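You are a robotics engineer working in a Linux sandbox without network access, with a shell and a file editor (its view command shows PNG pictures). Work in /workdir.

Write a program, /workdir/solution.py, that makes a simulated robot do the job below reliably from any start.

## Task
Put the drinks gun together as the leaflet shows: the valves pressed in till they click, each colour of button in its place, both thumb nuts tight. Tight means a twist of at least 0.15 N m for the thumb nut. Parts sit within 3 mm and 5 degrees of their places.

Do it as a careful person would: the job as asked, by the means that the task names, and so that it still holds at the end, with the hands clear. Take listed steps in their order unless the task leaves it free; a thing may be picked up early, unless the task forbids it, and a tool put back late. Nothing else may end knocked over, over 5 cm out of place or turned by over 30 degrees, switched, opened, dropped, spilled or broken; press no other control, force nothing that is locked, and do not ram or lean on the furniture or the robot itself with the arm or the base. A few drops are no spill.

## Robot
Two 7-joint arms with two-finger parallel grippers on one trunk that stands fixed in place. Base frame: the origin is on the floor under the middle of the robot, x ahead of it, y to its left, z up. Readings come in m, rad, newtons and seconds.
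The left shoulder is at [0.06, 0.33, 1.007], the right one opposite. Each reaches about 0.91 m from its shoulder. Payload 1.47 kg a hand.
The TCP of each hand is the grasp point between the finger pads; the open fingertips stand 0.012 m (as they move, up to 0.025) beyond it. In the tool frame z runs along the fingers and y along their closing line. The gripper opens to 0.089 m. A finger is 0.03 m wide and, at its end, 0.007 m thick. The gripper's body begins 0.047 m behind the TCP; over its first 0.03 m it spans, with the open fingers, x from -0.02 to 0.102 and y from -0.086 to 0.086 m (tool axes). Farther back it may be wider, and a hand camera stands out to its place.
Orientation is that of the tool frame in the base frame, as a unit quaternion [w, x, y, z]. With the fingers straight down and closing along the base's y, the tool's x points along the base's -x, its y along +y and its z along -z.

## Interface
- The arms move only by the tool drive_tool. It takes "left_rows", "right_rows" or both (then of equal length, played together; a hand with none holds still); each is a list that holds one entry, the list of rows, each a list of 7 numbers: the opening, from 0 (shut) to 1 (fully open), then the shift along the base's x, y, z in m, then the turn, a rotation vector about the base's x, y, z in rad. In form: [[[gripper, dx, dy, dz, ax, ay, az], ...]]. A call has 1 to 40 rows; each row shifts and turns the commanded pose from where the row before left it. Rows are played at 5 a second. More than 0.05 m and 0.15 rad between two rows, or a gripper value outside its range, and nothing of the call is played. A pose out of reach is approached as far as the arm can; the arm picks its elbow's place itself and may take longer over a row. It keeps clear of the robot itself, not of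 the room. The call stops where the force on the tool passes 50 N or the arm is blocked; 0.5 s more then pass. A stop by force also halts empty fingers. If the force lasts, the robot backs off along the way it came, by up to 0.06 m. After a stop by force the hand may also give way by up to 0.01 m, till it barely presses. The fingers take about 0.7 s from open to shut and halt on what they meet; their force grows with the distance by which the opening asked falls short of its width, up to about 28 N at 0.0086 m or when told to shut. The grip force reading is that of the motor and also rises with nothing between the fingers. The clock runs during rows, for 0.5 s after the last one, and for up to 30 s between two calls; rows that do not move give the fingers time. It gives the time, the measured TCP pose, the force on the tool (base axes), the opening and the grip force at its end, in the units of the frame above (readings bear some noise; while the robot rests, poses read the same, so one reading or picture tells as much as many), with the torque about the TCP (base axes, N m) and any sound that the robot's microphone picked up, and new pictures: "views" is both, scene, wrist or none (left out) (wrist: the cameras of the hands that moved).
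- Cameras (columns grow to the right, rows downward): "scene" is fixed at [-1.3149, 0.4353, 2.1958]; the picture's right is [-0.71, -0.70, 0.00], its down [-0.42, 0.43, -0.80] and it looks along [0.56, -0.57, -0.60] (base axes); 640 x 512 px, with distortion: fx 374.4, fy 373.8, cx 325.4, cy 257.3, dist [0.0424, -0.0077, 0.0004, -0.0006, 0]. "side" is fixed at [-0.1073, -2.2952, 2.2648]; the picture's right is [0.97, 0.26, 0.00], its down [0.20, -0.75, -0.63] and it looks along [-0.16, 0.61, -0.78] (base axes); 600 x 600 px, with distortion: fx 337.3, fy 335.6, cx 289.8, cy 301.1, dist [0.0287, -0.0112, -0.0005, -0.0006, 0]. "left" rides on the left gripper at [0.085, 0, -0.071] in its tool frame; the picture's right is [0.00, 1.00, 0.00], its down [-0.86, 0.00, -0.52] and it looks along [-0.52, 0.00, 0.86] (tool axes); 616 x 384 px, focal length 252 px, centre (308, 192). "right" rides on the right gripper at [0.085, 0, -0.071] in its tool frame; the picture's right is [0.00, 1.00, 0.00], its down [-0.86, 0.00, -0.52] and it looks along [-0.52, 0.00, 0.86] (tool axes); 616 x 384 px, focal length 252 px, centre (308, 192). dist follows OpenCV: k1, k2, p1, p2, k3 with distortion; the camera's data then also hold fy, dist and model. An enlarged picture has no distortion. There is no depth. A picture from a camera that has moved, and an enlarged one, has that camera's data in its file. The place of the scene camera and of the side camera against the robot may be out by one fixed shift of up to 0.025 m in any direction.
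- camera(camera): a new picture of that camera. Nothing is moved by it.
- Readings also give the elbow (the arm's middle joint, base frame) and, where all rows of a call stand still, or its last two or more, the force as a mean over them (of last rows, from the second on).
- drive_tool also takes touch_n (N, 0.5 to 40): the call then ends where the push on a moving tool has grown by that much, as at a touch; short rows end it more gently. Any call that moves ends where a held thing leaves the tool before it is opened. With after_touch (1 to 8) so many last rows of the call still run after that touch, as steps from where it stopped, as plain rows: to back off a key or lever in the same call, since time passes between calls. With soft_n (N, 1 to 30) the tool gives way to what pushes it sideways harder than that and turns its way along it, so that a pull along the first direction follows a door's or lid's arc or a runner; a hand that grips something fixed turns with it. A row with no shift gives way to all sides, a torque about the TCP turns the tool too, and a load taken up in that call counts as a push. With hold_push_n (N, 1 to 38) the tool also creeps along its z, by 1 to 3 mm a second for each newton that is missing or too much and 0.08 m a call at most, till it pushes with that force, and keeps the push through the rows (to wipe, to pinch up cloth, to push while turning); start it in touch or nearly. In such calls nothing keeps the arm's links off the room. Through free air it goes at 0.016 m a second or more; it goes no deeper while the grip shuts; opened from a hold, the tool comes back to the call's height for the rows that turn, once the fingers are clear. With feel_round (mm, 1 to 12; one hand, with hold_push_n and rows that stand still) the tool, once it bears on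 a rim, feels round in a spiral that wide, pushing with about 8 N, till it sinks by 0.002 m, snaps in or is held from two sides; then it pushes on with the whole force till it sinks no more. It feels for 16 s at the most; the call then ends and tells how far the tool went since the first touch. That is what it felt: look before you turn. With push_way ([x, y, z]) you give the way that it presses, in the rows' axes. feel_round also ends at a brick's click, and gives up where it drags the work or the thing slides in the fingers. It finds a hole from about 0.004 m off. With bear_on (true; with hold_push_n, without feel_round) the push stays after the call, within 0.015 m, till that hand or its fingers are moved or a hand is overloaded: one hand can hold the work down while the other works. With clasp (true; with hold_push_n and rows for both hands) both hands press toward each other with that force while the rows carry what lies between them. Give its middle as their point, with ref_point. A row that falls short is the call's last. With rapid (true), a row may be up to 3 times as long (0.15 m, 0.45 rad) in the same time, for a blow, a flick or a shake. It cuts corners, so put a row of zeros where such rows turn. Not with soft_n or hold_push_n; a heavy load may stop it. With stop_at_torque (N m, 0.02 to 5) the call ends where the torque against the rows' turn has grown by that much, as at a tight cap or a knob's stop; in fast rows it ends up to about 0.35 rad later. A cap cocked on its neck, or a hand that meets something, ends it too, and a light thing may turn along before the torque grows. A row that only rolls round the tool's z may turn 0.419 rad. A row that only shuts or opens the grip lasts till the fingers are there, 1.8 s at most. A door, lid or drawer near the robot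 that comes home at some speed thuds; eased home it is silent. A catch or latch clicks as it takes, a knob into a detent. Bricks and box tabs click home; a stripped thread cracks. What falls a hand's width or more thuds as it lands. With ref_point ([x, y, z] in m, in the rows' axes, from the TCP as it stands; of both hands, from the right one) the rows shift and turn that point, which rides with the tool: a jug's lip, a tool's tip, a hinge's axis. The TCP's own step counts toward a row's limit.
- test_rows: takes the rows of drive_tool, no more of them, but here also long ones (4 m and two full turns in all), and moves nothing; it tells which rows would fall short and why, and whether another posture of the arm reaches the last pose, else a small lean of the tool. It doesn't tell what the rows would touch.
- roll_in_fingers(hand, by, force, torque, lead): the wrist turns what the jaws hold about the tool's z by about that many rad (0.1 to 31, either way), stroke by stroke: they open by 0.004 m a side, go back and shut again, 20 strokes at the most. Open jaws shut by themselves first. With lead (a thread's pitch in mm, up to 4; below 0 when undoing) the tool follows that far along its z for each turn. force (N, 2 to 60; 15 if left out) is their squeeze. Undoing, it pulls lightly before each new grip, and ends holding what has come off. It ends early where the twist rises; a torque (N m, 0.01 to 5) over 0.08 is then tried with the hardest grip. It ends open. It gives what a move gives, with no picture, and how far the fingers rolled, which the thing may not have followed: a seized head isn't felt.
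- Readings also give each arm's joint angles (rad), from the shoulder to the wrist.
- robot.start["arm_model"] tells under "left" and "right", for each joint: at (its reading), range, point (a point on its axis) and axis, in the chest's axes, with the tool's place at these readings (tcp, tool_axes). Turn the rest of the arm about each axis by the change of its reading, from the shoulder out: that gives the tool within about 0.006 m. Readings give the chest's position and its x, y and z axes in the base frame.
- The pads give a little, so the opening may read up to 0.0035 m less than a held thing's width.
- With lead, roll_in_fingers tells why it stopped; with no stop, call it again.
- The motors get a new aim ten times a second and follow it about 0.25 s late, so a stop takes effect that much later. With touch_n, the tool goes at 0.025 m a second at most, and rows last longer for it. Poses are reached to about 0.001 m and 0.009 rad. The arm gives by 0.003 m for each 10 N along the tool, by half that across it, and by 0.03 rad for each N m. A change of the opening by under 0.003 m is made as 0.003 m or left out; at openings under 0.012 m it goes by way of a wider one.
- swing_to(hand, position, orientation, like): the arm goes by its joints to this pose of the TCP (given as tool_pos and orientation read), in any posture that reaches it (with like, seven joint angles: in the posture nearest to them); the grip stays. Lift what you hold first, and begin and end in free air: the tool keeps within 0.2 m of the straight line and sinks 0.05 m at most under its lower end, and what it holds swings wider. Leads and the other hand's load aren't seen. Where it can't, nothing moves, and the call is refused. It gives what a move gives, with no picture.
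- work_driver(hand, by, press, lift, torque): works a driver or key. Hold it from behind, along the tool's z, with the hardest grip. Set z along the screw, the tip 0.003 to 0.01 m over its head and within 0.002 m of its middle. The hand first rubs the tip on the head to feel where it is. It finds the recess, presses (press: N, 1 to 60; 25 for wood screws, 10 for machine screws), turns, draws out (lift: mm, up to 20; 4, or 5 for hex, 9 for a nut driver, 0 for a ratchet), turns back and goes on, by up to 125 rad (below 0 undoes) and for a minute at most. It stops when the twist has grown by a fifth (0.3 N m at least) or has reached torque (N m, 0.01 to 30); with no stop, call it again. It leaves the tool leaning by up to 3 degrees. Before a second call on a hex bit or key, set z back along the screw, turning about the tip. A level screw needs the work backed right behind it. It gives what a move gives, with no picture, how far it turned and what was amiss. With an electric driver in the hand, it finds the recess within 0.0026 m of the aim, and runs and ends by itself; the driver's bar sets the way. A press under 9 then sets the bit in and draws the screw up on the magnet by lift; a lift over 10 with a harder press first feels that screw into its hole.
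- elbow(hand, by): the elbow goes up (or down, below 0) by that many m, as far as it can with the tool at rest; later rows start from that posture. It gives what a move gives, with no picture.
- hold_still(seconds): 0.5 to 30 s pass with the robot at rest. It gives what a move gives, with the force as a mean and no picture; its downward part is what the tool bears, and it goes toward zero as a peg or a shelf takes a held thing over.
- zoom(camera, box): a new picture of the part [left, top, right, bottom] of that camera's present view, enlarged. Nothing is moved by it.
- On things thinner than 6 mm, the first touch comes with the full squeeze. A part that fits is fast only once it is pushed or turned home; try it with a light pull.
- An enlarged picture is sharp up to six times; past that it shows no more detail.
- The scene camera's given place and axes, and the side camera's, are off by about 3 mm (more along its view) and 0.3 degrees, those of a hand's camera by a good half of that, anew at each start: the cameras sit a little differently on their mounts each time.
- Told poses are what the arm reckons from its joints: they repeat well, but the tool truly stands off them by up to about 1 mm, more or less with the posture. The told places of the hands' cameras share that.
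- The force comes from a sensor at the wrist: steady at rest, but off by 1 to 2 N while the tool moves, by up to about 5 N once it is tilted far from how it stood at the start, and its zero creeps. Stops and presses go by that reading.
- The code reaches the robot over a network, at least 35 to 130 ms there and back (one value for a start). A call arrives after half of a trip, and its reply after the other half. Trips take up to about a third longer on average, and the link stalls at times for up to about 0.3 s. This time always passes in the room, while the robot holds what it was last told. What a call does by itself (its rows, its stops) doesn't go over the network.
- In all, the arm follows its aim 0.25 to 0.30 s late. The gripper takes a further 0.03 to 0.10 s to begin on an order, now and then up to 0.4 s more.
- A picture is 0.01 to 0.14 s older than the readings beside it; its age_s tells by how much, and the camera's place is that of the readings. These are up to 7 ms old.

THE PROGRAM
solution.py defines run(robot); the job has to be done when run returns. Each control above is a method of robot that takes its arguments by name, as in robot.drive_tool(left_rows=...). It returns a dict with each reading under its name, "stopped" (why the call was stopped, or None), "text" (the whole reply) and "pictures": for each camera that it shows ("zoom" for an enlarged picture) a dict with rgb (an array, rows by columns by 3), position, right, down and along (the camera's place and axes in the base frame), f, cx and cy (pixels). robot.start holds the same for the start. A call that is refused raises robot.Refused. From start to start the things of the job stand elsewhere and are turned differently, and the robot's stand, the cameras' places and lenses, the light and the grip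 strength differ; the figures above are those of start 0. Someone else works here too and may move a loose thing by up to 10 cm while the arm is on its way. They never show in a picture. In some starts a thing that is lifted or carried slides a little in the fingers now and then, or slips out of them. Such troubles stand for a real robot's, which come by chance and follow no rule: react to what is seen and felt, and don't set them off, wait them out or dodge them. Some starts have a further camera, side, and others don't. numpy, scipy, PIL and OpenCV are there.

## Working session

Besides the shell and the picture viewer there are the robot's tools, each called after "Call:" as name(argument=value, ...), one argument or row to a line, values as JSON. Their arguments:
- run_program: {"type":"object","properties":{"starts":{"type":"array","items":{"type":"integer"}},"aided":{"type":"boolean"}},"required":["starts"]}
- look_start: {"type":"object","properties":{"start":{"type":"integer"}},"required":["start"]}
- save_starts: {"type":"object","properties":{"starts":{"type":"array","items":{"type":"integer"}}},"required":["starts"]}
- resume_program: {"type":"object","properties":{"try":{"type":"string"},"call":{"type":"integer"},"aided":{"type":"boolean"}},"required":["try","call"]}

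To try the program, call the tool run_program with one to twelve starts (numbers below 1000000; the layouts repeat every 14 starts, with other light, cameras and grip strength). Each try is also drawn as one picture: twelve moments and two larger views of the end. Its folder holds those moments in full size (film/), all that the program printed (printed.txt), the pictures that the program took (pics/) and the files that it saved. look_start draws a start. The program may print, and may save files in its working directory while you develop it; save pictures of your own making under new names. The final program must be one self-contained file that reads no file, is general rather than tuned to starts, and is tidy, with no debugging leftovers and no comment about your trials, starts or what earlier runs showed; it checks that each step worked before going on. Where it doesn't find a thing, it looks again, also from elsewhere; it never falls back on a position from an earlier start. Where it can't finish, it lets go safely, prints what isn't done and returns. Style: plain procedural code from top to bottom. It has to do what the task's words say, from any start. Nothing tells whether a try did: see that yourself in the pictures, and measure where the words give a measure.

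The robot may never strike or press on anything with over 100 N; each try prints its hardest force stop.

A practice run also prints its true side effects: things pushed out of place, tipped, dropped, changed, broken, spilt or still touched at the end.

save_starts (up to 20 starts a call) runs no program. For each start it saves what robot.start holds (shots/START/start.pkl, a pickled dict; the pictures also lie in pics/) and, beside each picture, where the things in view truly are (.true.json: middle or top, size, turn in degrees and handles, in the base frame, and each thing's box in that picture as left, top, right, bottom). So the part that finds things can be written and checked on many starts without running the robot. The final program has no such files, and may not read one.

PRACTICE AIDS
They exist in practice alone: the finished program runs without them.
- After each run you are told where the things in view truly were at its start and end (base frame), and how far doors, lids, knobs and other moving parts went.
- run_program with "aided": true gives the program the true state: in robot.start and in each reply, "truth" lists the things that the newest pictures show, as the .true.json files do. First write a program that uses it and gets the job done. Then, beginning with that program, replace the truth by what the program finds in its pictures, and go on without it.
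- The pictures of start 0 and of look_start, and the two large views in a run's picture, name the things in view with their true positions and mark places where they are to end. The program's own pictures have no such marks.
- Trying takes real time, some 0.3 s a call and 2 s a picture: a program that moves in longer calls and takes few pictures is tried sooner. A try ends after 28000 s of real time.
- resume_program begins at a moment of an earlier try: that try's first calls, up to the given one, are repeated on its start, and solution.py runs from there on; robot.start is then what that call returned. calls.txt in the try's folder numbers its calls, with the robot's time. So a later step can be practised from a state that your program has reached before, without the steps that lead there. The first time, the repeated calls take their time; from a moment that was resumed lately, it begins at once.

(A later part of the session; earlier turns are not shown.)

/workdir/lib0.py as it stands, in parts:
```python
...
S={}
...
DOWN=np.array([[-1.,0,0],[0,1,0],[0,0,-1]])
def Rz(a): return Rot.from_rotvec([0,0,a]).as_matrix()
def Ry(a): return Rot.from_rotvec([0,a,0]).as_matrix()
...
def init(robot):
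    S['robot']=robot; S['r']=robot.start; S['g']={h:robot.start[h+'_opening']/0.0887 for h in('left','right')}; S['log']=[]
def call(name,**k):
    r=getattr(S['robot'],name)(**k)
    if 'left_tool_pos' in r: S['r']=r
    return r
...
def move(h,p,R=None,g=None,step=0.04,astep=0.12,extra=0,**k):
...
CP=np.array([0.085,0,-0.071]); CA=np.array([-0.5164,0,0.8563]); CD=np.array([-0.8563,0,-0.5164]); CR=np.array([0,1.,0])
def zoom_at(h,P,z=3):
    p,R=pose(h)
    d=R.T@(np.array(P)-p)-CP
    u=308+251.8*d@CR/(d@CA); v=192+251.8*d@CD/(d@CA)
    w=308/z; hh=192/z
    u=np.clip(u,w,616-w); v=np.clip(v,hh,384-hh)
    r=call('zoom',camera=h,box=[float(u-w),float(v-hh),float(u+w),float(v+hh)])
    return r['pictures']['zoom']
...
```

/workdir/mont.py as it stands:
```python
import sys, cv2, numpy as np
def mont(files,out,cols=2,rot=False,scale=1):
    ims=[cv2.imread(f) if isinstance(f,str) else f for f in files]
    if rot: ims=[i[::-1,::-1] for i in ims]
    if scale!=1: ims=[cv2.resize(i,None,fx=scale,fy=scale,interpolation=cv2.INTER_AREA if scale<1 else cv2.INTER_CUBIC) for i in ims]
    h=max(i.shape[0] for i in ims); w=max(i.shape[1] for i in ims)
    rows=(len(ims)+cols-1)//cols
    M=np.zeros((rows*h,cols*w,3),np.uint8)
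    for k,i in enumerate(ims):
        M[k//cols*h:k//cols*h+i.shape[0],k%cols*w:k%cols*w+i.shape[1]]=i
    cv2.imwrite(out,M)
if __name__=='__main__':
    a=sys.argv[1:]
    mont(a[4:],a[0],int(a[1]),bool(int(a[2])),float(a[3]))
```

View /workdir/pics/m.png

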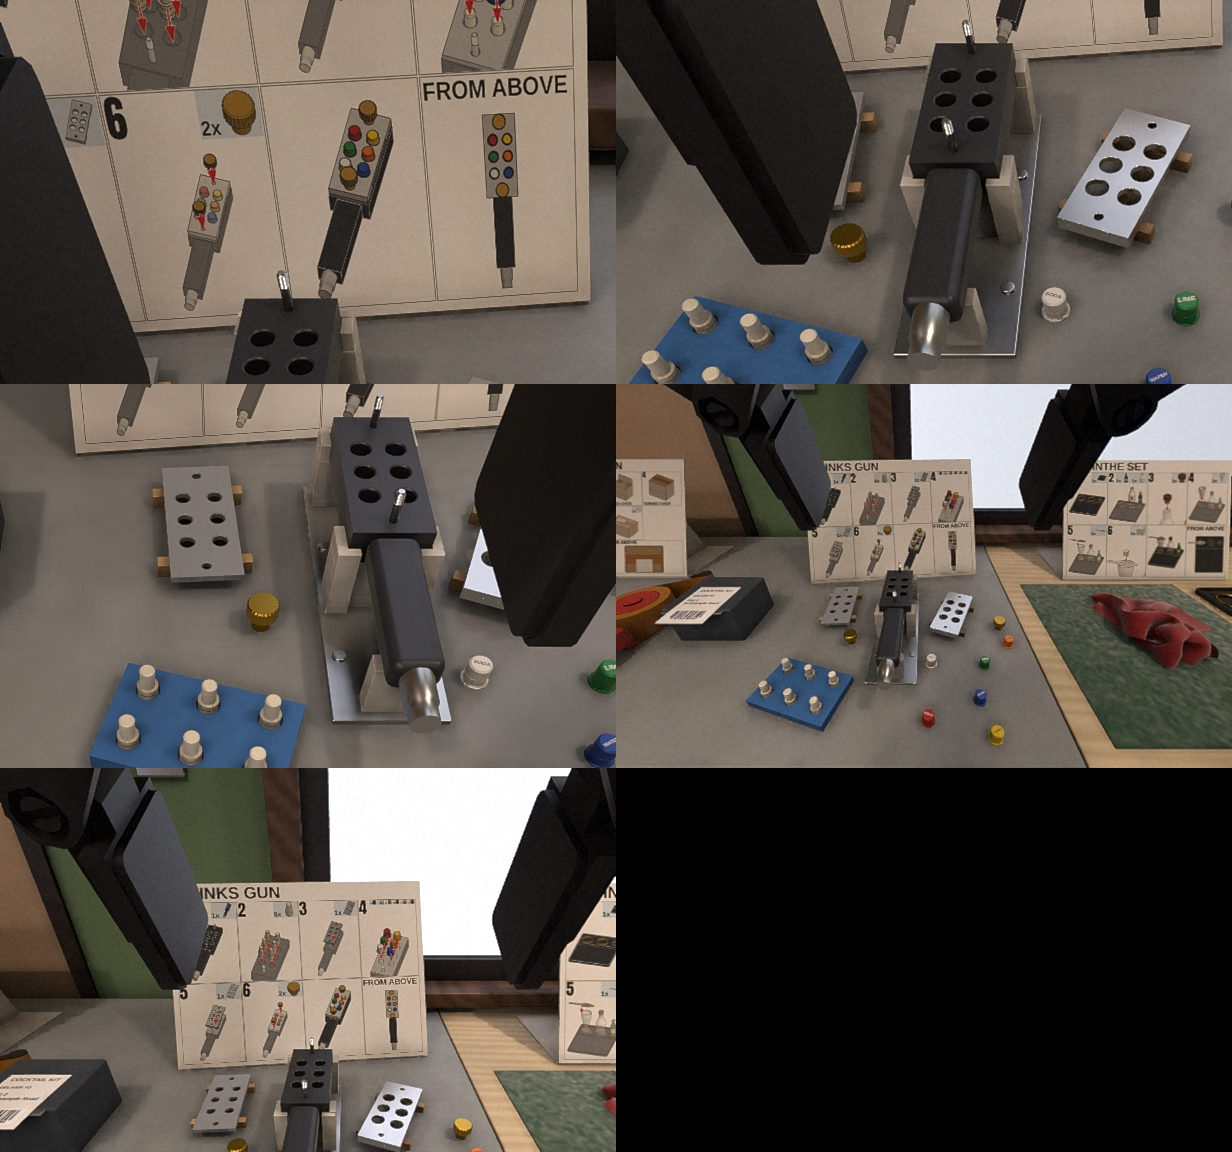

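View /workdir/pics/m2.png

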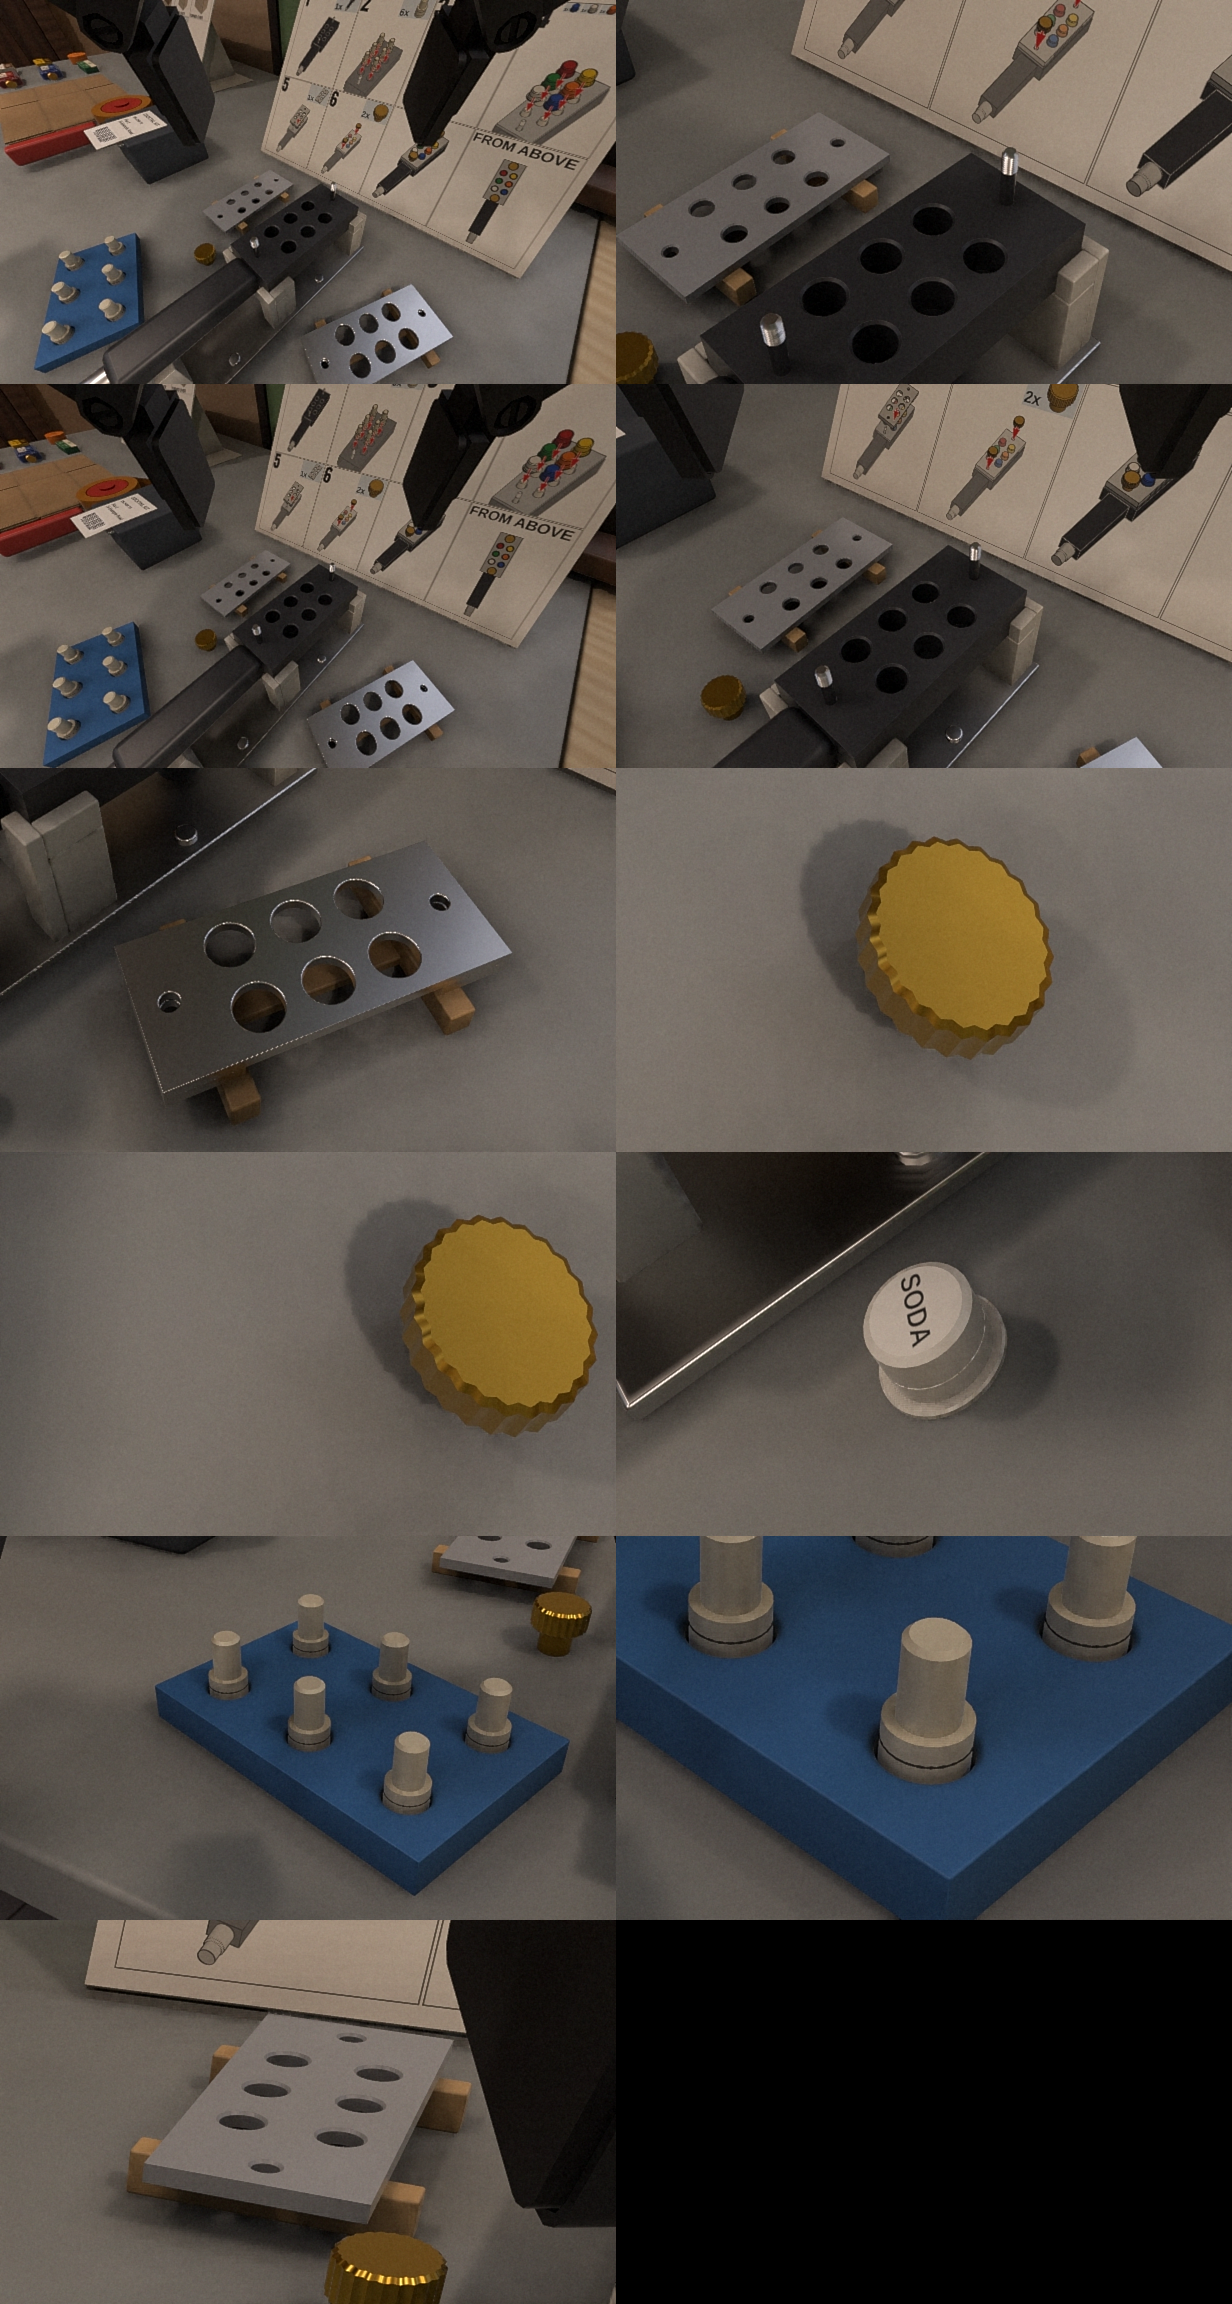

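```bash
cd /workdir; P=runs/003_start0/pics; python3 mont.py pics/m.png 2 1 1 $P/005*.png $P/007*.png $P/006*.png $P/008*.png $P/010*.png $P/011*.png; cat runs/003_start0/calls.txt | tr '\n' ';'
```

```text
1 2.4 s drive_tool;2 5.0 s drive_tool;3 5.1 s camera;4 5.2 s zoom;5 5.3 s zoom;6 5.5 s zoom;7 5.6 s zoom;8 7.3 s drive_tool;9 7.4 s camera;10 7.5 s zoom;11 10.6 s drive_tool;12 10.7 s camera;13 10.8 s zoom;14 11.8 s drive_tool;15 11.9 s camera;16 12.0 s zoom;17 13.3 s drive_tool;18 13.4 s zoom;19 13.5 s zoom;20 13.6 s zoom;21 13.7 s zoom;22 16.4 s drive_tool;23 18.1 s drive_tool;24 18.2 s zoom;25 18.4 s zoom;26 18.5 s zoom;
```

View /workdir/pics/m.png

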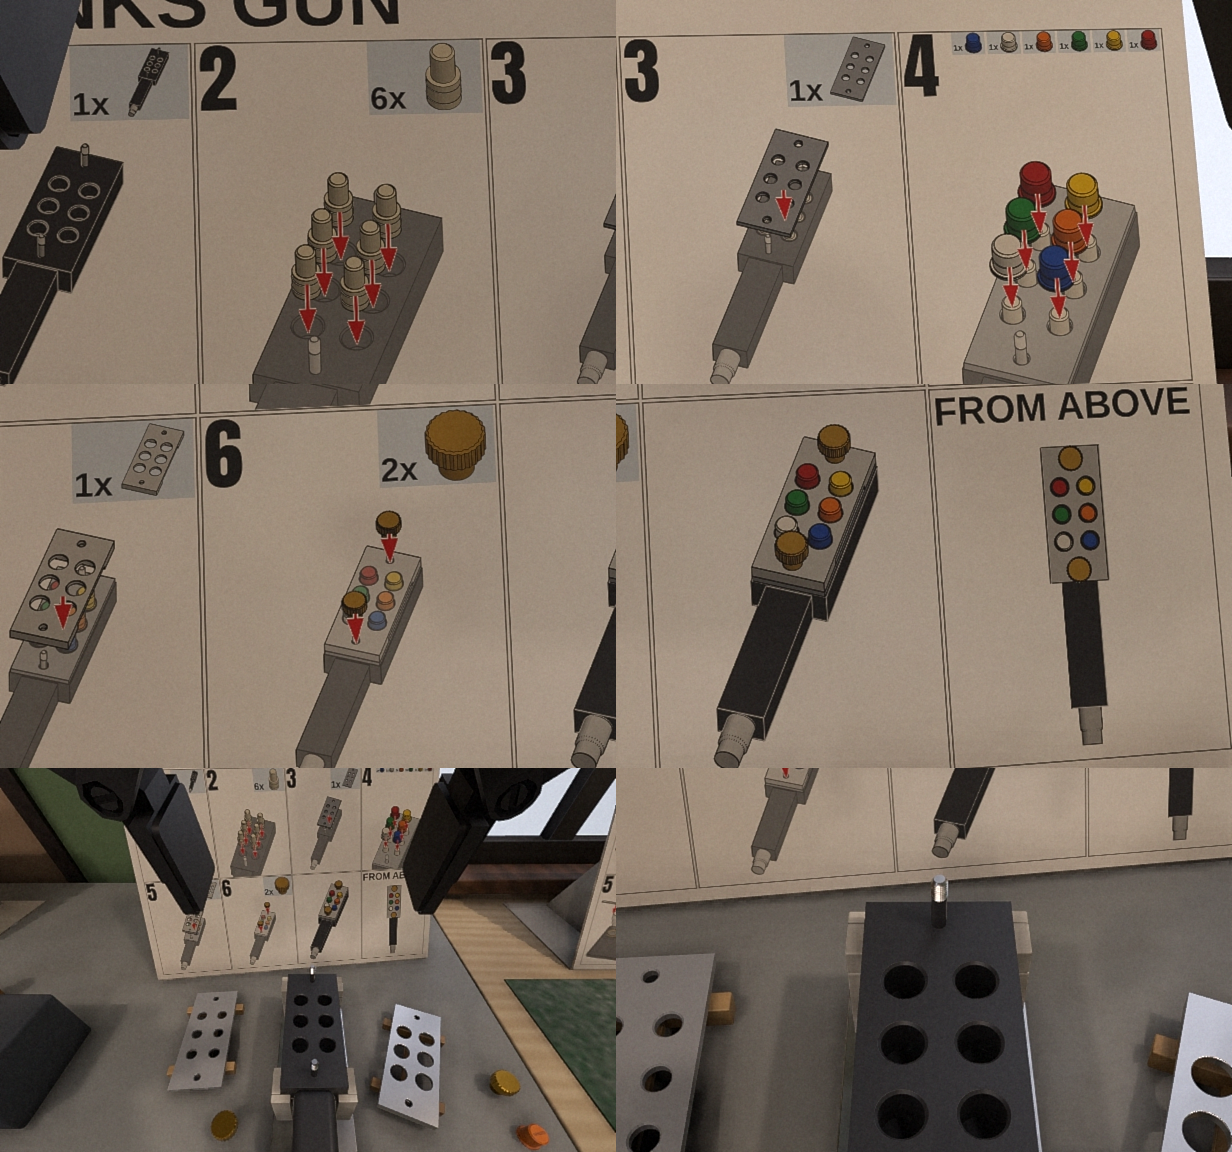

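```bash
cd /workdir; cat > geo.py <<'EOF'
import json, numpy as np, cv2
def load(f):
    c=json.load(open(f.replace('.png','.json')))
    for k in('position','right','down','along'): c[k]=np.array(c[k])
    c['rgb']=cv2.imread(f)[:,:,::-1].copy()
    return c
def ray(c,u,v):
    d=c['along']+c['right']*(u-c['cx'])/c['f']+c['down']*(v-c['cy'])/c['f']
    return d/np.linalg.norm(d)
def proj(c,P):
    d=np.asarray(P)-c['position']; z=d@c['along']
    return np.stack([c['cx']+c['f']*(d@c['right'])/z,c['cy']+c['f']*(d@c['down'])/z],-1)
def tri(obs):
    A=np.zeros((3,3));b=np.zeros(3)
    for c,u,v in obs:
        d=ray(c,u,v);M=np.eye(3)-np.outer(d,d);A+=M;b+=M@c['position']
    P=np.linalg.solve(A,b)
    return P,[np.linalg.norm(np.cross(P-c['position'],ray(c,u,v))) for c,u,v in obs]
def onz(c,u,v,z):
    d=ray(c,u,v); return c['position']+d*(z-c['position'][2])/d[2]
EOF
python3 -c "
from geo import *
P='runs/003_start0/pics/'
a=load(P+'011_zoom.png');b=load(P+'015_zoom.png')
A=[(289,212),(360,211),(287,276),(363,275),(285,348),(369,347),(324,111),(323,157),(250,134),(397,134)]
B=[(316,220),(368,258),(265,257),(317,298),(208,297),(259,344),(393,152),(390,201),(355,154),(469,223)]
for p,q in zip(A,B):
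    X,e=tri([(a,615-p[0],383-p[1]),(b,615-q[0],383-q[1])]);print(np.round(X,4),np.round(e,4))
print(onz(b,615-155,383-319,0.8525))
"

```

```text
[0.7792 0.0273 0.8029] [0.0001 0.0001]
[0.7797 0.0022 0.8021] [0.0002 0.0002]
[0.7544 0.0276 0.8021] [0.0004 0.0004]
[0.7548 0.0025 0.8016] [0.0002 0.0002]
[0.7293 0.0279 0.8022] [0.0004 0.0004]
[0.729  0.0022 0.8024] [0.0001 0.0001]
[0.805  0.0148 0.8272] [0. 0.]
[0.8054 0.0149 0.8025] [0.0005 0.0005]
[0.8171 0.043  0.802 ] [0.0001 0.0001]
[ 0.8152 -0.0138  0.8044] [0.0005 0.0005]
[ 0.69448793 -0.00343417  0.8525    ]
```

```bash
cd /workdir; cat >> lib0.py <<'EOF'
def TR(yaw,tilt):
    f=np.array([np.cos(yaw),np.sin(yaw),0]); up=np.array([0,0,1.])
    z=np.sin(tilt)*f-np.cos(tilt)*up; x=np.cos(tilt)*f+np.sin(tilt)*up
    return np.column_stack([x,np.cross(z,x),z])
def flip(h):
    g=float(min(1,S['g'][h]))
    r=call('drive_tool',**{h+'_rows':[[[g,0,0,0,0,0,-np.pi/8]]*8]}); print(r[h+'_joint angles'])
def cam_to(h,P,dist,R,**k):
    cam=np.array(P)-R@CA*dist
    return move(h,cam-R@CP,R,extra=2,**k)
def grip(h,w):
    S['g'][h]=w/0.0887
    r=call('drive_tool',**{h+'_rows':[[[float(min(1,S['g'][h])),0,0,0,0,0,0]]*2]}); print('grip',w,r[h+'_opening'],r[h+'_gripper_force'])
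    return r
EOF
cat lib0.py > solution.py; cat >> solution.py <<'EOF'
def run(robot):
    init(robot)
    move('left',[0.40,0.3,1.05]); move('right',[0.40,-0.2,1.05])
    flip('left'); flip('right')
    P=np.array([0.5,-0.1,0.95])
    move('right',P,TR(0,0),extra=2)
    cam_to('left',P+[0,0,0.0],0.36,DOWN*0+Rz(-np.pi/2)@Ry(-1.03)@DOWN)
    print(S['r']['text'])
    for w in (0.0887,0.054,0.023,0.01,0):
        grip('right',w)
        zoom_at('left',P+[0,0,0.0],6)
        if w in (0.023,0): call('camera',camera='right')
    zoom_at('left',P+[0,0,0.05],2)
    move('right',P,TR(np.pi/2,0),extra=2)
    for w in (0.0887,0.054,0.023,0.01,0):
        grip('right',w)
        zoom_at('left',P+[0,0,0.0],5)
    zoom_at('left',P+[0,0,0.05],2)
    move('left',[0.40,0.35,1.0],TR(0,0.54))
    grip('right',0.0887)
    G=[0.754,0.015,0.802]
    cam_to('right',G,0.17,TR(0,0.6))
    print(S['r']['text'])
    call('camera',camera='right')
    zoom_at('right',G,1.8)
EOF
```

```text
(no output)
```

Call:
run_program(
  starts=[0],
)

```text
start 0: the program ran to its end; ended at 35 s after 36 calls; force stops 0; side effects: none; picture: runs/004_start0/film.png
truly, at the start (base frame, m): red button middle [0.535, -0.042, 0.738], turned -108.0 degrees; yellow button middle [0.514, -0.13, 0.738], turned -64.0 degrees; green button middle [0.626, -0.137, 0.738], turned -82.0 degrees; orange button middle [0.672, -0.19, 0.738], turned -81.0 degrees; white button middle [0.63, -0.049, 0.738], turned -108.0 degrees; blue button middle [0.564, -0.119, 0.738], turned -62.0 degrees; retainer plate middle [0.774, 0.139, 0.744], turned -87.0 degrees; face plate middle [0.744, -0.095, 0.747], turned -112.0 degrees; valve cartridge middle [0.568, 0.19, 0.749], turned -107.0 degrees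; valve cartridge middle [0.556, 0.15, 0.749], turned -107.0 degrees; valve cartridge middle [0.544, 0.11, 0.749], turned -107.0 degrees; valve cartridge middle [0.609, 0.178, 0.749], turned -107.0 degrees; valve cartridge middle [0.597, 0.138, 0.749], turned -107.0 degrees; valve cartridge middle [0.584, 0.098, 0.749], turned -107.0 degrees; thumb nut middle [0.68, 0.097, 0.741], turned -66.0 degrees; thumb nut middle [0.716, -0.183, 0.741], turned -116.0 degrees
truly, at the end (base frame, m): red button middle [0.535, -0.042, 0.738], turned -108.0 degrees; yellow button middle [0.514, -0.13, 0.738], turned -64.0 degrees; green button middle [0.626, -0.137, 0.738], turned -82.0 degrees; orange button middle [0.672, -0.19, 0.738], turned -81.0 degrees; white button middle [0.63, -0.049, 0.738], turned -108.0 degrees; blue button middle [0.564, -0.119, 0.738], turned -62.0 degrees; retainer plate middle [0.774, 0.139, 0.744], turned -87.0 degrees; face plate middle [0.744, -0.095, 0.747], turned -112.0 degrees; valve cartridge middle [0.568, 0.19, 0.749], turned -107.0 degrees; valve cartridge middle [0.556, 0.15, 0.749], turned -107.0 degrees; valve cartridge middle [0.544, 0.11, 0.749], turned -107.0 degrees; valve cartridge middle [0.609, 0.178, 0.749], turned -107.0 degrees; valve cartridge middle [0.597, 0.138, 0.749], turned -107.0 degrees; valve cartridge middle [0.584, 0.098, 0.749], turned -107.0 degrees; thumb nut middle [0.68, 0.097, 0.741], turned -66.0 degrees; thumb nut middle [0.716, -0.183, 0.741], turned -116.0 degrees
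rr [-96.5 139.9  62.3] [0.992 0.082 0.142] F [-0.2, 0.2, -0.1] open 0.0887 0.1 None 9.4
clock: 9.4
left_tool_pos: [0.4035, 0.2953, 1.0479]
left_orientation: [0.012, 0.649, 0.76, -0.013]
left_contact_force: [-0.2, 0.2, -0.1]
left_moment: [-0.04, -0.04, 0.01]
left_opening: 0.0887
left_gripper_force: 0.1
left_joint angles: [2.562, -1.881, -0.374, 2.039, -1.211, 2.728, -3.063]
left_elbow: [0.3161, 0.4751, 0.9639]
left hand out of reach, approached as far as the arm can: row 1 (row 1: the arm would meet the robot's body; short by 0.014 m and 0.087 rad)
right_tool_pos: [0.5002, -0.0991, 0.9498]
right_orientation: [0.0, 1.0, 0.002, -0.001]
right_contact_force: [0.3, 0.0, -0.1]
right_moment: [-0.01, 0.04, -0.01]
right_opening: 0.0887
right_gripper_force: 0.0
right_joint angles: [0.4, 0.106, 0.086, 1.963, -0.01, 1.072, 0.487]
right_elbow: [0.1352, -0.2929, 1.2931]
left joints allow a turn about the tool's z of: [0.0, -6.283]
chest position: [0.0001, 0.0002, 1.0071]
chest axes: [[1.0, 0.0, 0.0], [0.0, 1.0, 0.0], [0.0, 0.0, 1.0]]
grip 0.0887 0.0887 0.1
grip 0.054 0.054 0.1
grip 0.023 0.0227 0.1
grip 0.01 0.01 0.0
grip 0 0.0 22.5
move right [ 0.5  -0.1   0.95] err [ 0.2 -0.9  0.1] [ 0.     0.    -0.007] F [0.4, 0.0, 0.5] open 0.0 22.6 None 20.6
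grip 0.0887 0.0887 0.2
grip 0.054 0.054 0.1
grip 0.023 0.0227 0.0
grip 0.01 0.01 0.2
grip 0 0.0 22.7
move left [0.4  0.35 1.  ] err [  3.4 -54.7  47.9] [-0.49   0.427  1.677] F [0.0, 0.0, 0.0] open 0.0887 0.0 None 29.1
grip 0.0887 0.0887 0.0
move right [0.7142 0.015  0.8651] err [ 0.9  0.4 -0.3] [ 0.001 -0.007  0.003] F [0.1, -0.2, 0.2] open 0.0887 0.0 None 34.5
clock: 34.5
left_tool_pos: [0.4034, 0.2953, 1.0479]
left_orientation: [0.011, 0.649, 0.76, -0.013]
left_contact_force: [-0.1, 0.2, -0.2]
left_mean force: [-0.09, 0.05, -0.08]
left_moment: [-0.02, -0.01, 0.0]
left_opening: 0.0887
left_gripper_force: 0.2
left_joint angles: [2.56, -1.881, -0.375, 2.039, -1.211, 2.728, -3.063]
left_elbow: [0.3161, 0.4751, 0.9639]
right_tool_pos: [0.7151, 0.0154, 0.8648]
right_orientation: [-0.001, 0.954, 0.001, 0.299]
right_contact_force: [0.1, -0.2, 0.2]
right_mean force: [0.5, 0.16, 0.16]
right_moment: [0.0, 0.02, 0.0]
right_opening: 0.0887
right_gripper_force: 0.0
right_joint angles: [0.801, 0.77, -0.354, 1.501, -0.22, 0.396, 0.784]
right_elbow: [0.2399, -0.1708, 1.183]
right joints allow a turn about the tool's z of: [2.967, -4.189]
chest position: [0.0001, 0.0002, 1.0071]
chest axes: [[1.0, 0.0, 0.0], [0.0, 1.0, 0.0], [0.0, 0.0, 1.0]]
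```

```bash
cd /workdir; P=runs/004_start0/pics; head -8 runs/004_start0/printed.txt; ls $P | grep png | tr '\n' ' '; python3 mont.py pics/m.png 2 0 1 $(ls $P/*right.png | tail -3) $(ls $P/*zoom.png | tail -1)
```

```text
move left [0.4  0.3  1.05] err [ 0.   0.7 -0.1] [-0.002  0.002 -0.   ] F [0.4, -0.1, 0.4] open 0.0887 0.0 None 1.4
move right [ 0.4  -0.2   1.05] err [-0.3  0.   0.4] [0.002 0.002 0.   ] F [0.0, 0.2, 0.6] open 0.0887 0.1 None 2.7
[2.524, -1.852, -0.407, 2.04, -1.189, 2.714, -3.06]
[0.356, -0.393, 0.007, 2.189, 0.003, 1.346, 0.363]
move right [ 0.5  -0.1   0.95] err [ 0.1  0.7 -0.1] [0.    0.002 0.004] F [0.5, -0.1, 0.1] open 0.0887 0.0 None 8.6
move left [0.5    0.1554 0.9856] err [-96.5 139.9  62.3] [0.992 0.082 0.142] F [-0.2, 0.2, -0.1] open 0.0887 0.1 None 9.4
clock: 9.4
left_tool_pos: [0.4035, 0.2953, 1.0479]
000_left.png 000_right.png 000_scene.png 000_side.png 009_zoom.png 012_zoom.png 014_zoom.png 015_right.png 017_zoom.png 019_zoom.png 020_right.png 021_zoom.png 025_zoom.png 027_zoom.png 029_zoom.png 032_zoom.png 034_zoom.png 035_zoom.png 040_right.png 041_zoom.png 
```

View /workdir/pics/m.png

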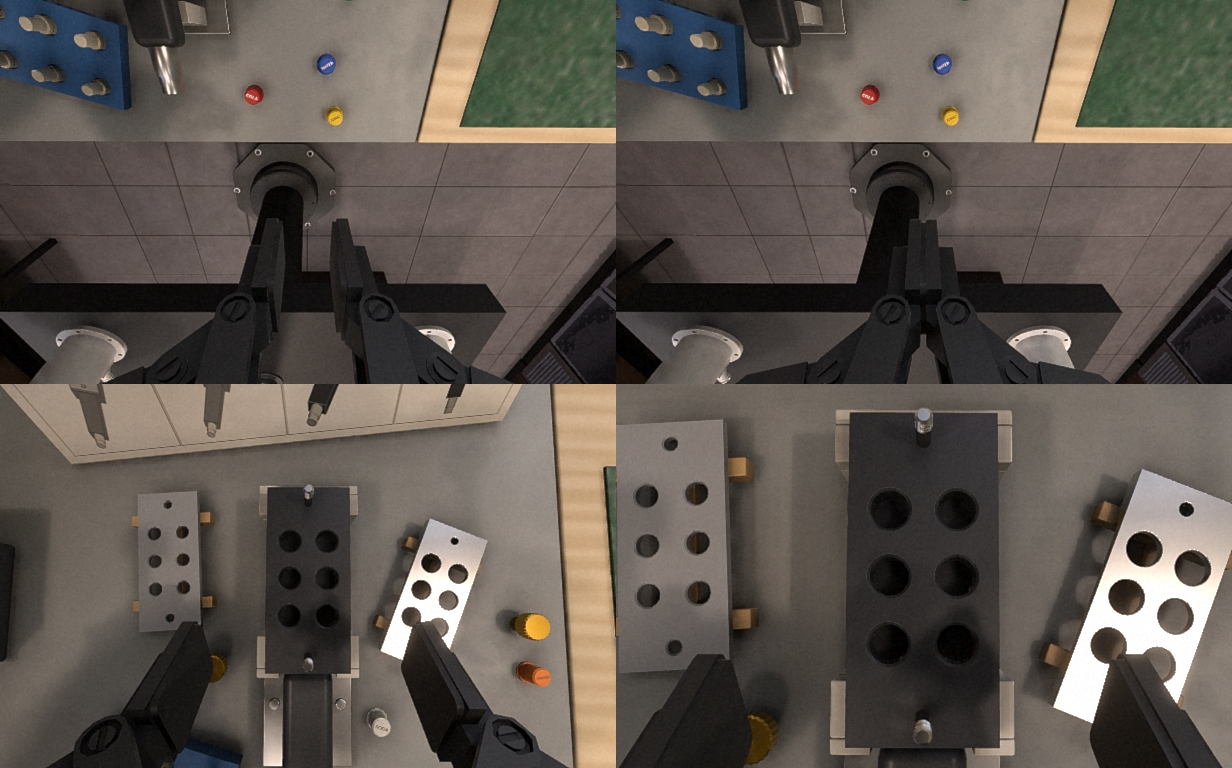

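```bash
cd /workdir; sed -i "s/0,0,0,0,0,-np.pi\/8\]\]\*8/0,0,0,0,0,np.pi\/8*(1 if h=='left' else -1)]]*8/" lib0.py
cat lib0.py > solution.py; cat >> solution.py <<'EOF'
def run(robot):
    init(robot)
    move('left',[0.40,0.3,1.05]); move('right',[0.40,-0.2,1.05])
    P=np.array([0.45,-0.15,0.95])
    flip('right')
    move('right',P,TR(0,0),extra=2)
    move('left',[0.45,0.2,1.0],Rz(-0.1)@Ry(-0.3)@DOWN)
    flip('left')
    move('left',[0.45,0.15,0.9],TR(-0.5,0.5),extra=2)
    cam_to('left',P+[0,0,0.0],0.30,TR(-1.3,1.9))
    print(S['r']['text'])
    for w in (0.0887,0.054,0.023,0.01,0):
        grip('right',w)
        zoom_at('left',P+[0,0,0.0],4)
    zoom_at('left',P+[0,0,0.05],2)
    move('right',P,TR(np.pi/2+0.27,0),extra=2)
    for w in (0.0887,0.054,0.023,0.01,0):
        grip('right',w)
        zoom_at('left',P+[0,0,0.0],4)
    zoom_at('left',P+[0,0,0.05],2)
    print(S['r']['text'])
EOF
```

```text
(no output)
```

Call:
run_program(
  starts=[0],
)

```text
start 0: the program crashed; ended at 8 s after 6 calls; force stops 0; side effects: none; picture: runs/005_start0/film.png
truly, at the start (base frame, m): red button middle [0.535, -0.042, 0.738], turned -108.0 degrees; yellow button middle [0.514, -0.13, 0.738], turned -64.0 degrees; green button middle [0.626, -0.137, 0.738], turned -82.0 degrees; orange button middle [0.672, -0.19, 0.738], turned -81.0 degrees; white button middle [0.63, -0.049, 0.738], turned -108.0 degrees; blue button middle [0.564, -0.119, 0.738], turned -62.0 degrees; retainer plate middle [0.774, 0.139, 0.744], turned -87.0 degrees; face plate middle [0.744, -0.095, 0.747], turned -112.0 degrees; valve cartridge middle [0.568, 0.19, 0.749], turned -107.0 degrees; valve cartridge middle [0.556, 0.15, 0.749], turned -107.0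 degrees; valve cartridge middle [0.544, 0.11, 0.749], turned -107.0 degrees; valve cartridge middle [0.609, 0.178, 0.749], turned -107.0 degrees; valve cartridge middle [0.597, 0.138, 0.749], turned -107.0 degrees; valve cartridge middle [0.584, 0.098, 0.749], turned -107.0 degrees; thumb nut middle [0.68, 0.097, 0.741], turned -66.0 degrees; thumb nut middle [0.716, -0.183, 0.741], turned -116.0 degrees
truly, at the end (base frame, m): red button middle [0.535, -0.042, 0.738], turned -108.0 degrees; yellow button middle [0.514, -0.13, 0.738], turned -64.0 degrees; green button middle [0.626, -0.137, 0.738], turned -82.0 degrees; orange button middle [0.672, -0.19, 0.738], turned -81.0 degrees; white button middle [0.63, -0.049, 0.738], turned -108.0 degrees; blue button middle [0.564, -0.119, 0.738], turned -62.0 degrees; retainer plate middle [0.774, 0.139, 0.744], turned -87.0 degrees; face plate middle [0.744, -0.095, 0.747], turned -112.0 degrees; valve cartridge middle [0.568, 0.19, 0.749], turned -107.0 degrees; valve cartridge middle [0.556, 0.15, 0.749], turned -107.0 degrees; valve cartridge middle [0.544, 0.11, 0.749], turned -107.0 degrees; valve cartridge middle [0.609, 0.178, 0.749], turned -107.0 degrees; valve cartridge middle [0.597, 0.138, 0.749], turned -107.0 degrees; valve cartridge middle [0.584, 0.098, 0.749], turned -107.0 degrees; thumb nut middle [0.68, 0.097, 0.741], turned -66.0 degrees; thumb nut middle [0.716, -0.183, 0.741], turned -116.0 degrees
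move left [0.4  0.3  1.05] err [ 0.   0.7 -0.1] [-0.002  0.002 -0.   ] F [0.4, -0.1, 0.4] open 0.0887 0.0 None 1.4
move right [ 0.4  -0.2   1.05] err [-0.3  0.   0.4] [0.002 0.002 0.   ] F [0.0, 0.2, 0.6] open 0.0887 0.1 None 2.7
[0.349, -0.391, 0.014, 2.187, 0.005, 1.347, 0.365]
move right [ 0.45 -0.15  0.95] err [ 0.3  0.2 -1. ] [0.004 0.    0.006] F [0.1, 0.1, 0.3] open 0.0887 0.0 None 6.8
move left [0.45 0.2  1.  ] err [ 0.4  0.4 -0.4] [-0.001  0.003 -0.001] F [-0.1, -0.3, -0.1] open 0.0887 0.0 None 8.2
Traceback (most recent call last):
  File "solution.py", line 69, in run
    flip('left')
    ~~~~^^^^^^^^
  File "solution.py", line 54, in flip
    r=call('drive_tool',**{h+'_rows':[[[g,0,0,0,0,0,np.pi/8*(1 if h=='left' else -1)]]*8]}); print(r[h+'_joint angles'])
  File "solution.py", line 14, in call
    r=getattr(S['robot'],name)(**k)
Refused: row 1 steps farther than a row can; nothing moved
```

```bash
cd /workdir; R=$(ls -d runs/* | tail -1); grep -E '^(move|grip|left hand)' $R/printed.txt;  python3 mont.py pics/m.png 3 0 0.8 $R/pics/*zoom.png
```

```text
move left [0.4  0.3  1.05] err [ 0.   0.7 -0.1] [-0.002  0.002 -0.   ] F [0.4, -0.1, 0.4] open 0.0887 0.0 None 1.4
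move right [ 0.4  -0.2   1.05] err [-0.3  0.   0.4] [0.002 0.002 0.   ] F [0.0, 0.2, 0.6] open 0.0887 0.1 None 2.7
move right [ 0.45 -0.15  0.95] err [ 0.3  0.2 -1. ] [0.004 0.    0.006] F [0.1, 0.1, 0.3] open 0.0887 0.0 None 6.8
move left [0.45 0.2  1.  ] err [ 0.4  0.4 -0.4] [-0.001  0.003 -0.001] F [-0.1, -0.3, -0.1] open 0.0887 0.0 None 8.2[ WARN:0@0.009] global loadsave.cpp:275 findDecoder imread_('runs/005_start0/pics/*zoom.png'): can't open/read file: check file path/integrity
Traceback (most recent call last):
  File "/workdir/mont.py", line 14, in <module>
    mont(a[4:],a[0],int(a[1]),bool(int(a[2])),float(a[3]))
    ~~~~^^^^^^^^^^^^^^^^^^^^^^^^^^^^^^^^^^^^^^^^^^^^^^^^^^
  File "/workdir/mont.py", line 5, in mont
    if scale!=1: ims=[cv2.resize(i,None,fx=scale,fy=scale,interpolation=cv2.INTER_AREA if scale<1 else cv2.INTER_CUBIC) for i in ims]
                      ~~~~~~~~~~^^^^^^^^^^^^^^^^^^^^^^^^^^^^^^^^^^^^^^^^^^^^^^^^^^^^^^^^^^^^^^^^^^^^^^^^^^^^^^^^^^^^^^^
cv2.error: OpenCV(4.12.0) /io/opencv/modules/imgproc/src/resize.cpp:4208: error: (-215:Assertion failed) !ssize.empty() in function 'resize'
```

View /workdir/pics/m.png

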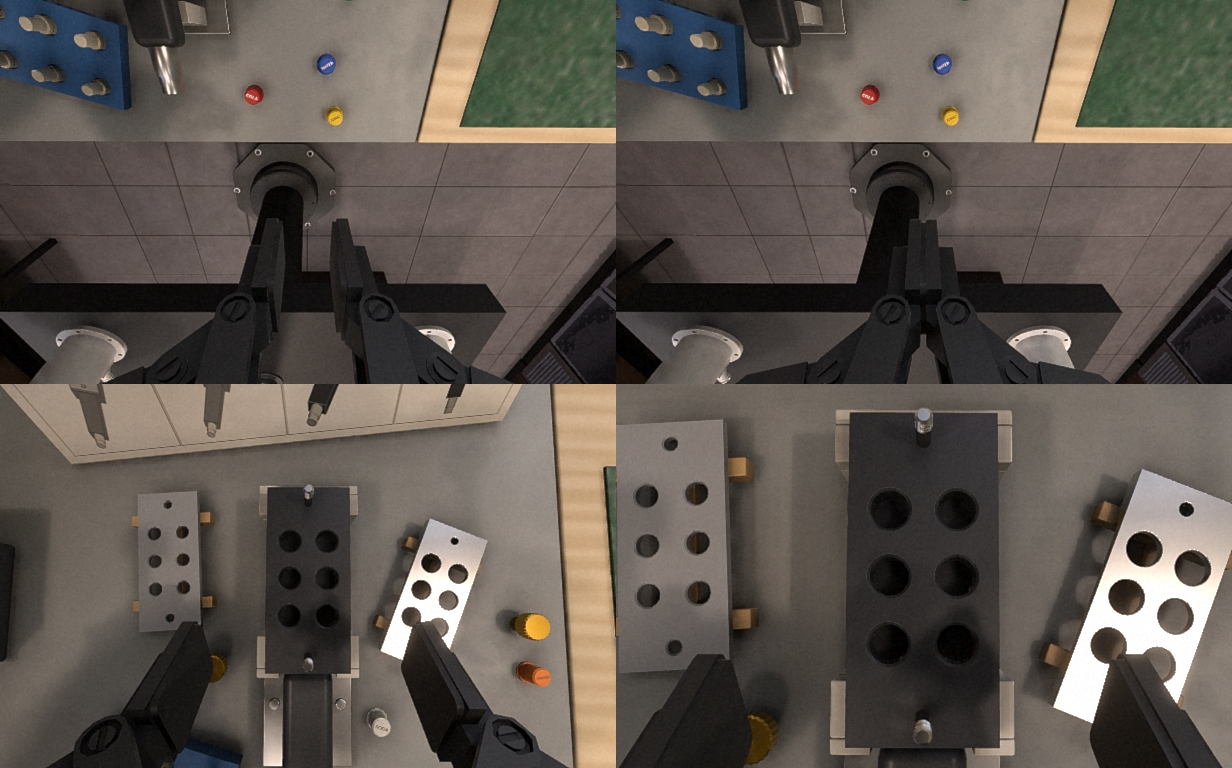

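```bash
cd /workdir; sed -i "/Rz(-0.1)@Ry(-0.3)@DOWN/d" solution.py
```

```text
(no output)
```

Call:
run_program(
  starts=[0],
)

```text
start 0: the program ran to its end; ended at 34 s after 30 calls; force stops 0; side effects: none; picture: runs/006_start0/film.png
truly, at the start (base frame, m): red button middle [0.535, -0.042, 0.738], turned -108.0 degrees; yellow button middle [0.514, -0.13, 0.738], turned -64.0 degrees; green button middle [0.626, -0.137, 0.738], turned -82.0 degrees; orange button middle [0.672, -0.19, 0.738], turned -81.0 degrees; white button middle [0.63, -0.049, 0.738], turned -108.0 degrees; blue button middle [0.564, -0.119, 0.738], turned -62.0 degrees; retainer plate middle [0.774, 0.139, 0.744], turned -87.0 degrees; face plate middle [0.744, -0.095, 0.747], turned -112.0 degrees; valve cartridge middle [0.568, 0.19, 0.749], turned -107.0 degrees; valve cartridge middle [0.556, 0.15, 0.749], turned -107.0 degrees; valve cartridge middle [0.544, 0.11, 0.749], turned -107.0 degrees; valve cartridge middle [0.609, 0.178, 0.749], turned -107.0 degrees; valve cartridge middle [0.597, 0.138, 0.749], turned -107.0 degrees; valve cartridge middle [0.584, 0.098, 0.749], turned -107.0 degrees; thumb nut middle [0.68, 0.097, 0.741], turned -66.0 degrees; thumb nut middle [0.716, -0.183, 0.741], turned -116.0 degrees
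truly, at the end (base frame, m): red button middle [0.535, -0.042, 0.738], turned -108.0 degrees; yellow button middle [0.514, -0.13, 0.738], turned -64.0 degrees; green button middle [0.626, -0.137, 0.738], turned -82.0 degrees; orange button middle [0.672, -0.19, 0.738], turned -81.0 degrees; white button middle [0.63, -0.049, 0.738], turned -108.0 degrees; blue button middle [0.564, -0.119, 0.738], turned -62.0 degrees; retainer plate middle [0.774, 0.139, 0.744], turned -87.0 degrees; face plate middle [0.744, -0.095, 0.747], turned -112.0 degrees; valve cartridge middle [0.568, 0.19, 0.749], turned -107.0 degrees; valve cartridge middle [0.556, 0.15, 0.749], turned -107.0 degrees; valve cartridge middle [0.544, 0.11, 0.749], turned -107.0 degrees; valve cartridge middle [0.609, 0.178, 0.749], turned -107.0 degrees; valve cartridge middle [0.597, 0.138, 0.749], turned -107.0 degrees; valve cartridge middle [0.584, 0.098, 0.749], turned -107.0 degrees; thumb nut middle [0.68, 0.097, 0.741], turned -66.0 degrees; thumb nut middle [0.716, -0.183, 0.741], turned -116.0 degrees
47, 0.361]
move right [ 0.45 -0.15  0.95] err [ 0.3  0.  -0.8] [0.    0.002 0.   ] F [0.0, -0.1, 0.2] open 0.0887 0.0 None 6.8
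[0.349, -0.48, -0.209, 2.246, -0.096, 1.368, 0.185]
move left [0.45 0.15 0.9 ] err [-0.1  0.   0.1] [ 0.002 -0.004 -0.002] F [-0.1, -0.1, 0.0] open 0.0887 0.1 None 11.3
move left [0.3969 0.0413 0.9561] err [-0.8 -1.2  0.5] [-0.003  0.003 -0.002] F [-0.1, 0.1, -0.2] open 0.0887 0.0 None 15.2
clock: 15.2
left_tool_pos: [0.3961, 0.0401, 0.9566]
left_orientation: [0.494, 0.463, -0.351, 0.647]
left_contact_force: [-0.1, 0.1, -0.2]
left_mean force: [-0.62, 0.27, -0.09]
left_moment: [-0.1, -0.09, 0.12]
left_opening: 0.0887
left_gripper_force: 0.0
left_joint angles: [2.053, -1.777, -2.18, 2.473, -1.806, -0.559, -0.391]
left_elbow: [0.2281, 0.5589, 0.9181]
right_tool_pos: [0.4502, -0.1501, 0.9494]
right_orientation: [0.0, 1.0, 0.0, 0.0]
right_contact_force: [-0.1, 0.1, 0.3]
right_mean force: [-0.23, 0.0, 0.25]
right_moment: [-0.02, -0.02, 0.0]
right_opening: 0.0887
right_gripper_force: 0.1
right_joint angles: [0.365, -0.112, 0.066, 2.217, 0.009, 1.037, 0.426]
right_elbow: [0.077, -0.32, 1.304]
left joints allow a turn about the tool's z of: [3.142, -3.491]
chest position: [0.0001, 0.0002, 1.0071]
chest axes: [[1.0, 0.0, 0.0], [0.0, 1.0, 0.0], [0.0, 0.0, 1.0]]
grip 0.0887 0.0887 0.0
grip 0.054 0.054 0.1
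grip 0.023 0.0227 0.0
grip 0.01 0.01 0.0
grip 0 0.0 22.4
move right [ 0.45 -0.15  0.95] err [ 0.   0.2 -0.6] [ 0.002 -0.001  0.001] F [-0.2, -0.2, 0.3] open 0.0 22.7 None 26.3
grip 0.0887 0.0887 0.0
grip 0.054 0.054 0.1
grip 0.023 0.0227 0.0
grip 0.01 0.01 0.0
grip 0 0.0 22.8
clock: 33.5
left_tool_pos: [0.3963, 0.0402, 0.9566]
left_orientation: [0.494, 0.463, -0.35, 0.647]
left_contact_force: [-0.1, 0.3, -0.2]
left_mean force: [-0.2, 0.08, -0.25]
left_moment: [-0.1, -0.09, 0.1]
left_opening: 0.0887
left_gripper_force: 0.0
left_joint angles: [2.054, -1.775, -2.18, 2.471, -1.806, -0.559, -0.389]
left_elbow: [0.2281, 0.5589, 0.9181]
right_tool_pos: [0.45, -0.1498, 0.9494]
right_orientation: [0.0, 0.605, 0.796, 0.001]
right_contact_force: [-0.1, -0.1, 0.2]
right_mean force: [-0.18, -0.1, 0.3]
right_moment: [0.01, -0.01, -0.02]
right_opening: 0.0
right_gripper_force: 22.8
right_joint angles: [0.445, -0.113, -0.012, 2.22, -0.002, 1.033, -1.407]
right_elbow: [0.077, -0.322, 1.3041]
right joints allow a turn about the tool's z of: [4.363, -1.571]
chest position: [0.0001, 0.0002, 1.0071]
chest axes: [[1.0, 0.0, 0.0], [0.0, 1.0, 0.0], [0.0, 0.0, 1.0]]
```

```bash
cd /workdir; rm pics/m.png; R=$(ls -d runs/* | tail -1); grep -E '^(move|left hand)' $R/printed.txt;  python3 mont.py pics/m.png 3 0 0.8 $R/pics/*zoom.png
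```

```text
move left [0.4  0.3  1.05] err [-0.5  0.2  0. ] [-0.002  0.002 -0.   ] F [0.5, -0.1, 0.8] open 0.0887 0.0 None 1.4
move right [ 0.4  -0.2   1.05] err [-0.7 -0.7 -0.5] [0.002 0.002 0.   ] F [0.1, 0.3, 0.5] open 0.0887 0.1 None 2.7
move right [ 0.45 -0.15  0.95] err [ 0.3  0.  -0.8] [0.    0.002 0.   ] F [0.0, -0.1, 0.2] open 0.0887 0.0 None 6.8
move left [0.45 0.15 0.9 ] err [-0.1  0.   0.1] [ 0.002 -0.004 -0.002] F [-0.1, -0.1, 0.0] open 0.0887 0.1 None 11.3
move left [0.3969 0.0413 0.9561] err [-0.8 -1.2  0.5] [-0.003  0.003 -0.002] F [-0.1, 0.1, -0.2] open 0.0887 0.0 None 15.2
move right [ 0.45 -0.15  0.95] err [ 0.   0.2 -0.6] [ 0.002 -0.001  0.001] F [-0.2, -0.2, 0.3] open 0.0 22.7 None 26.3
```

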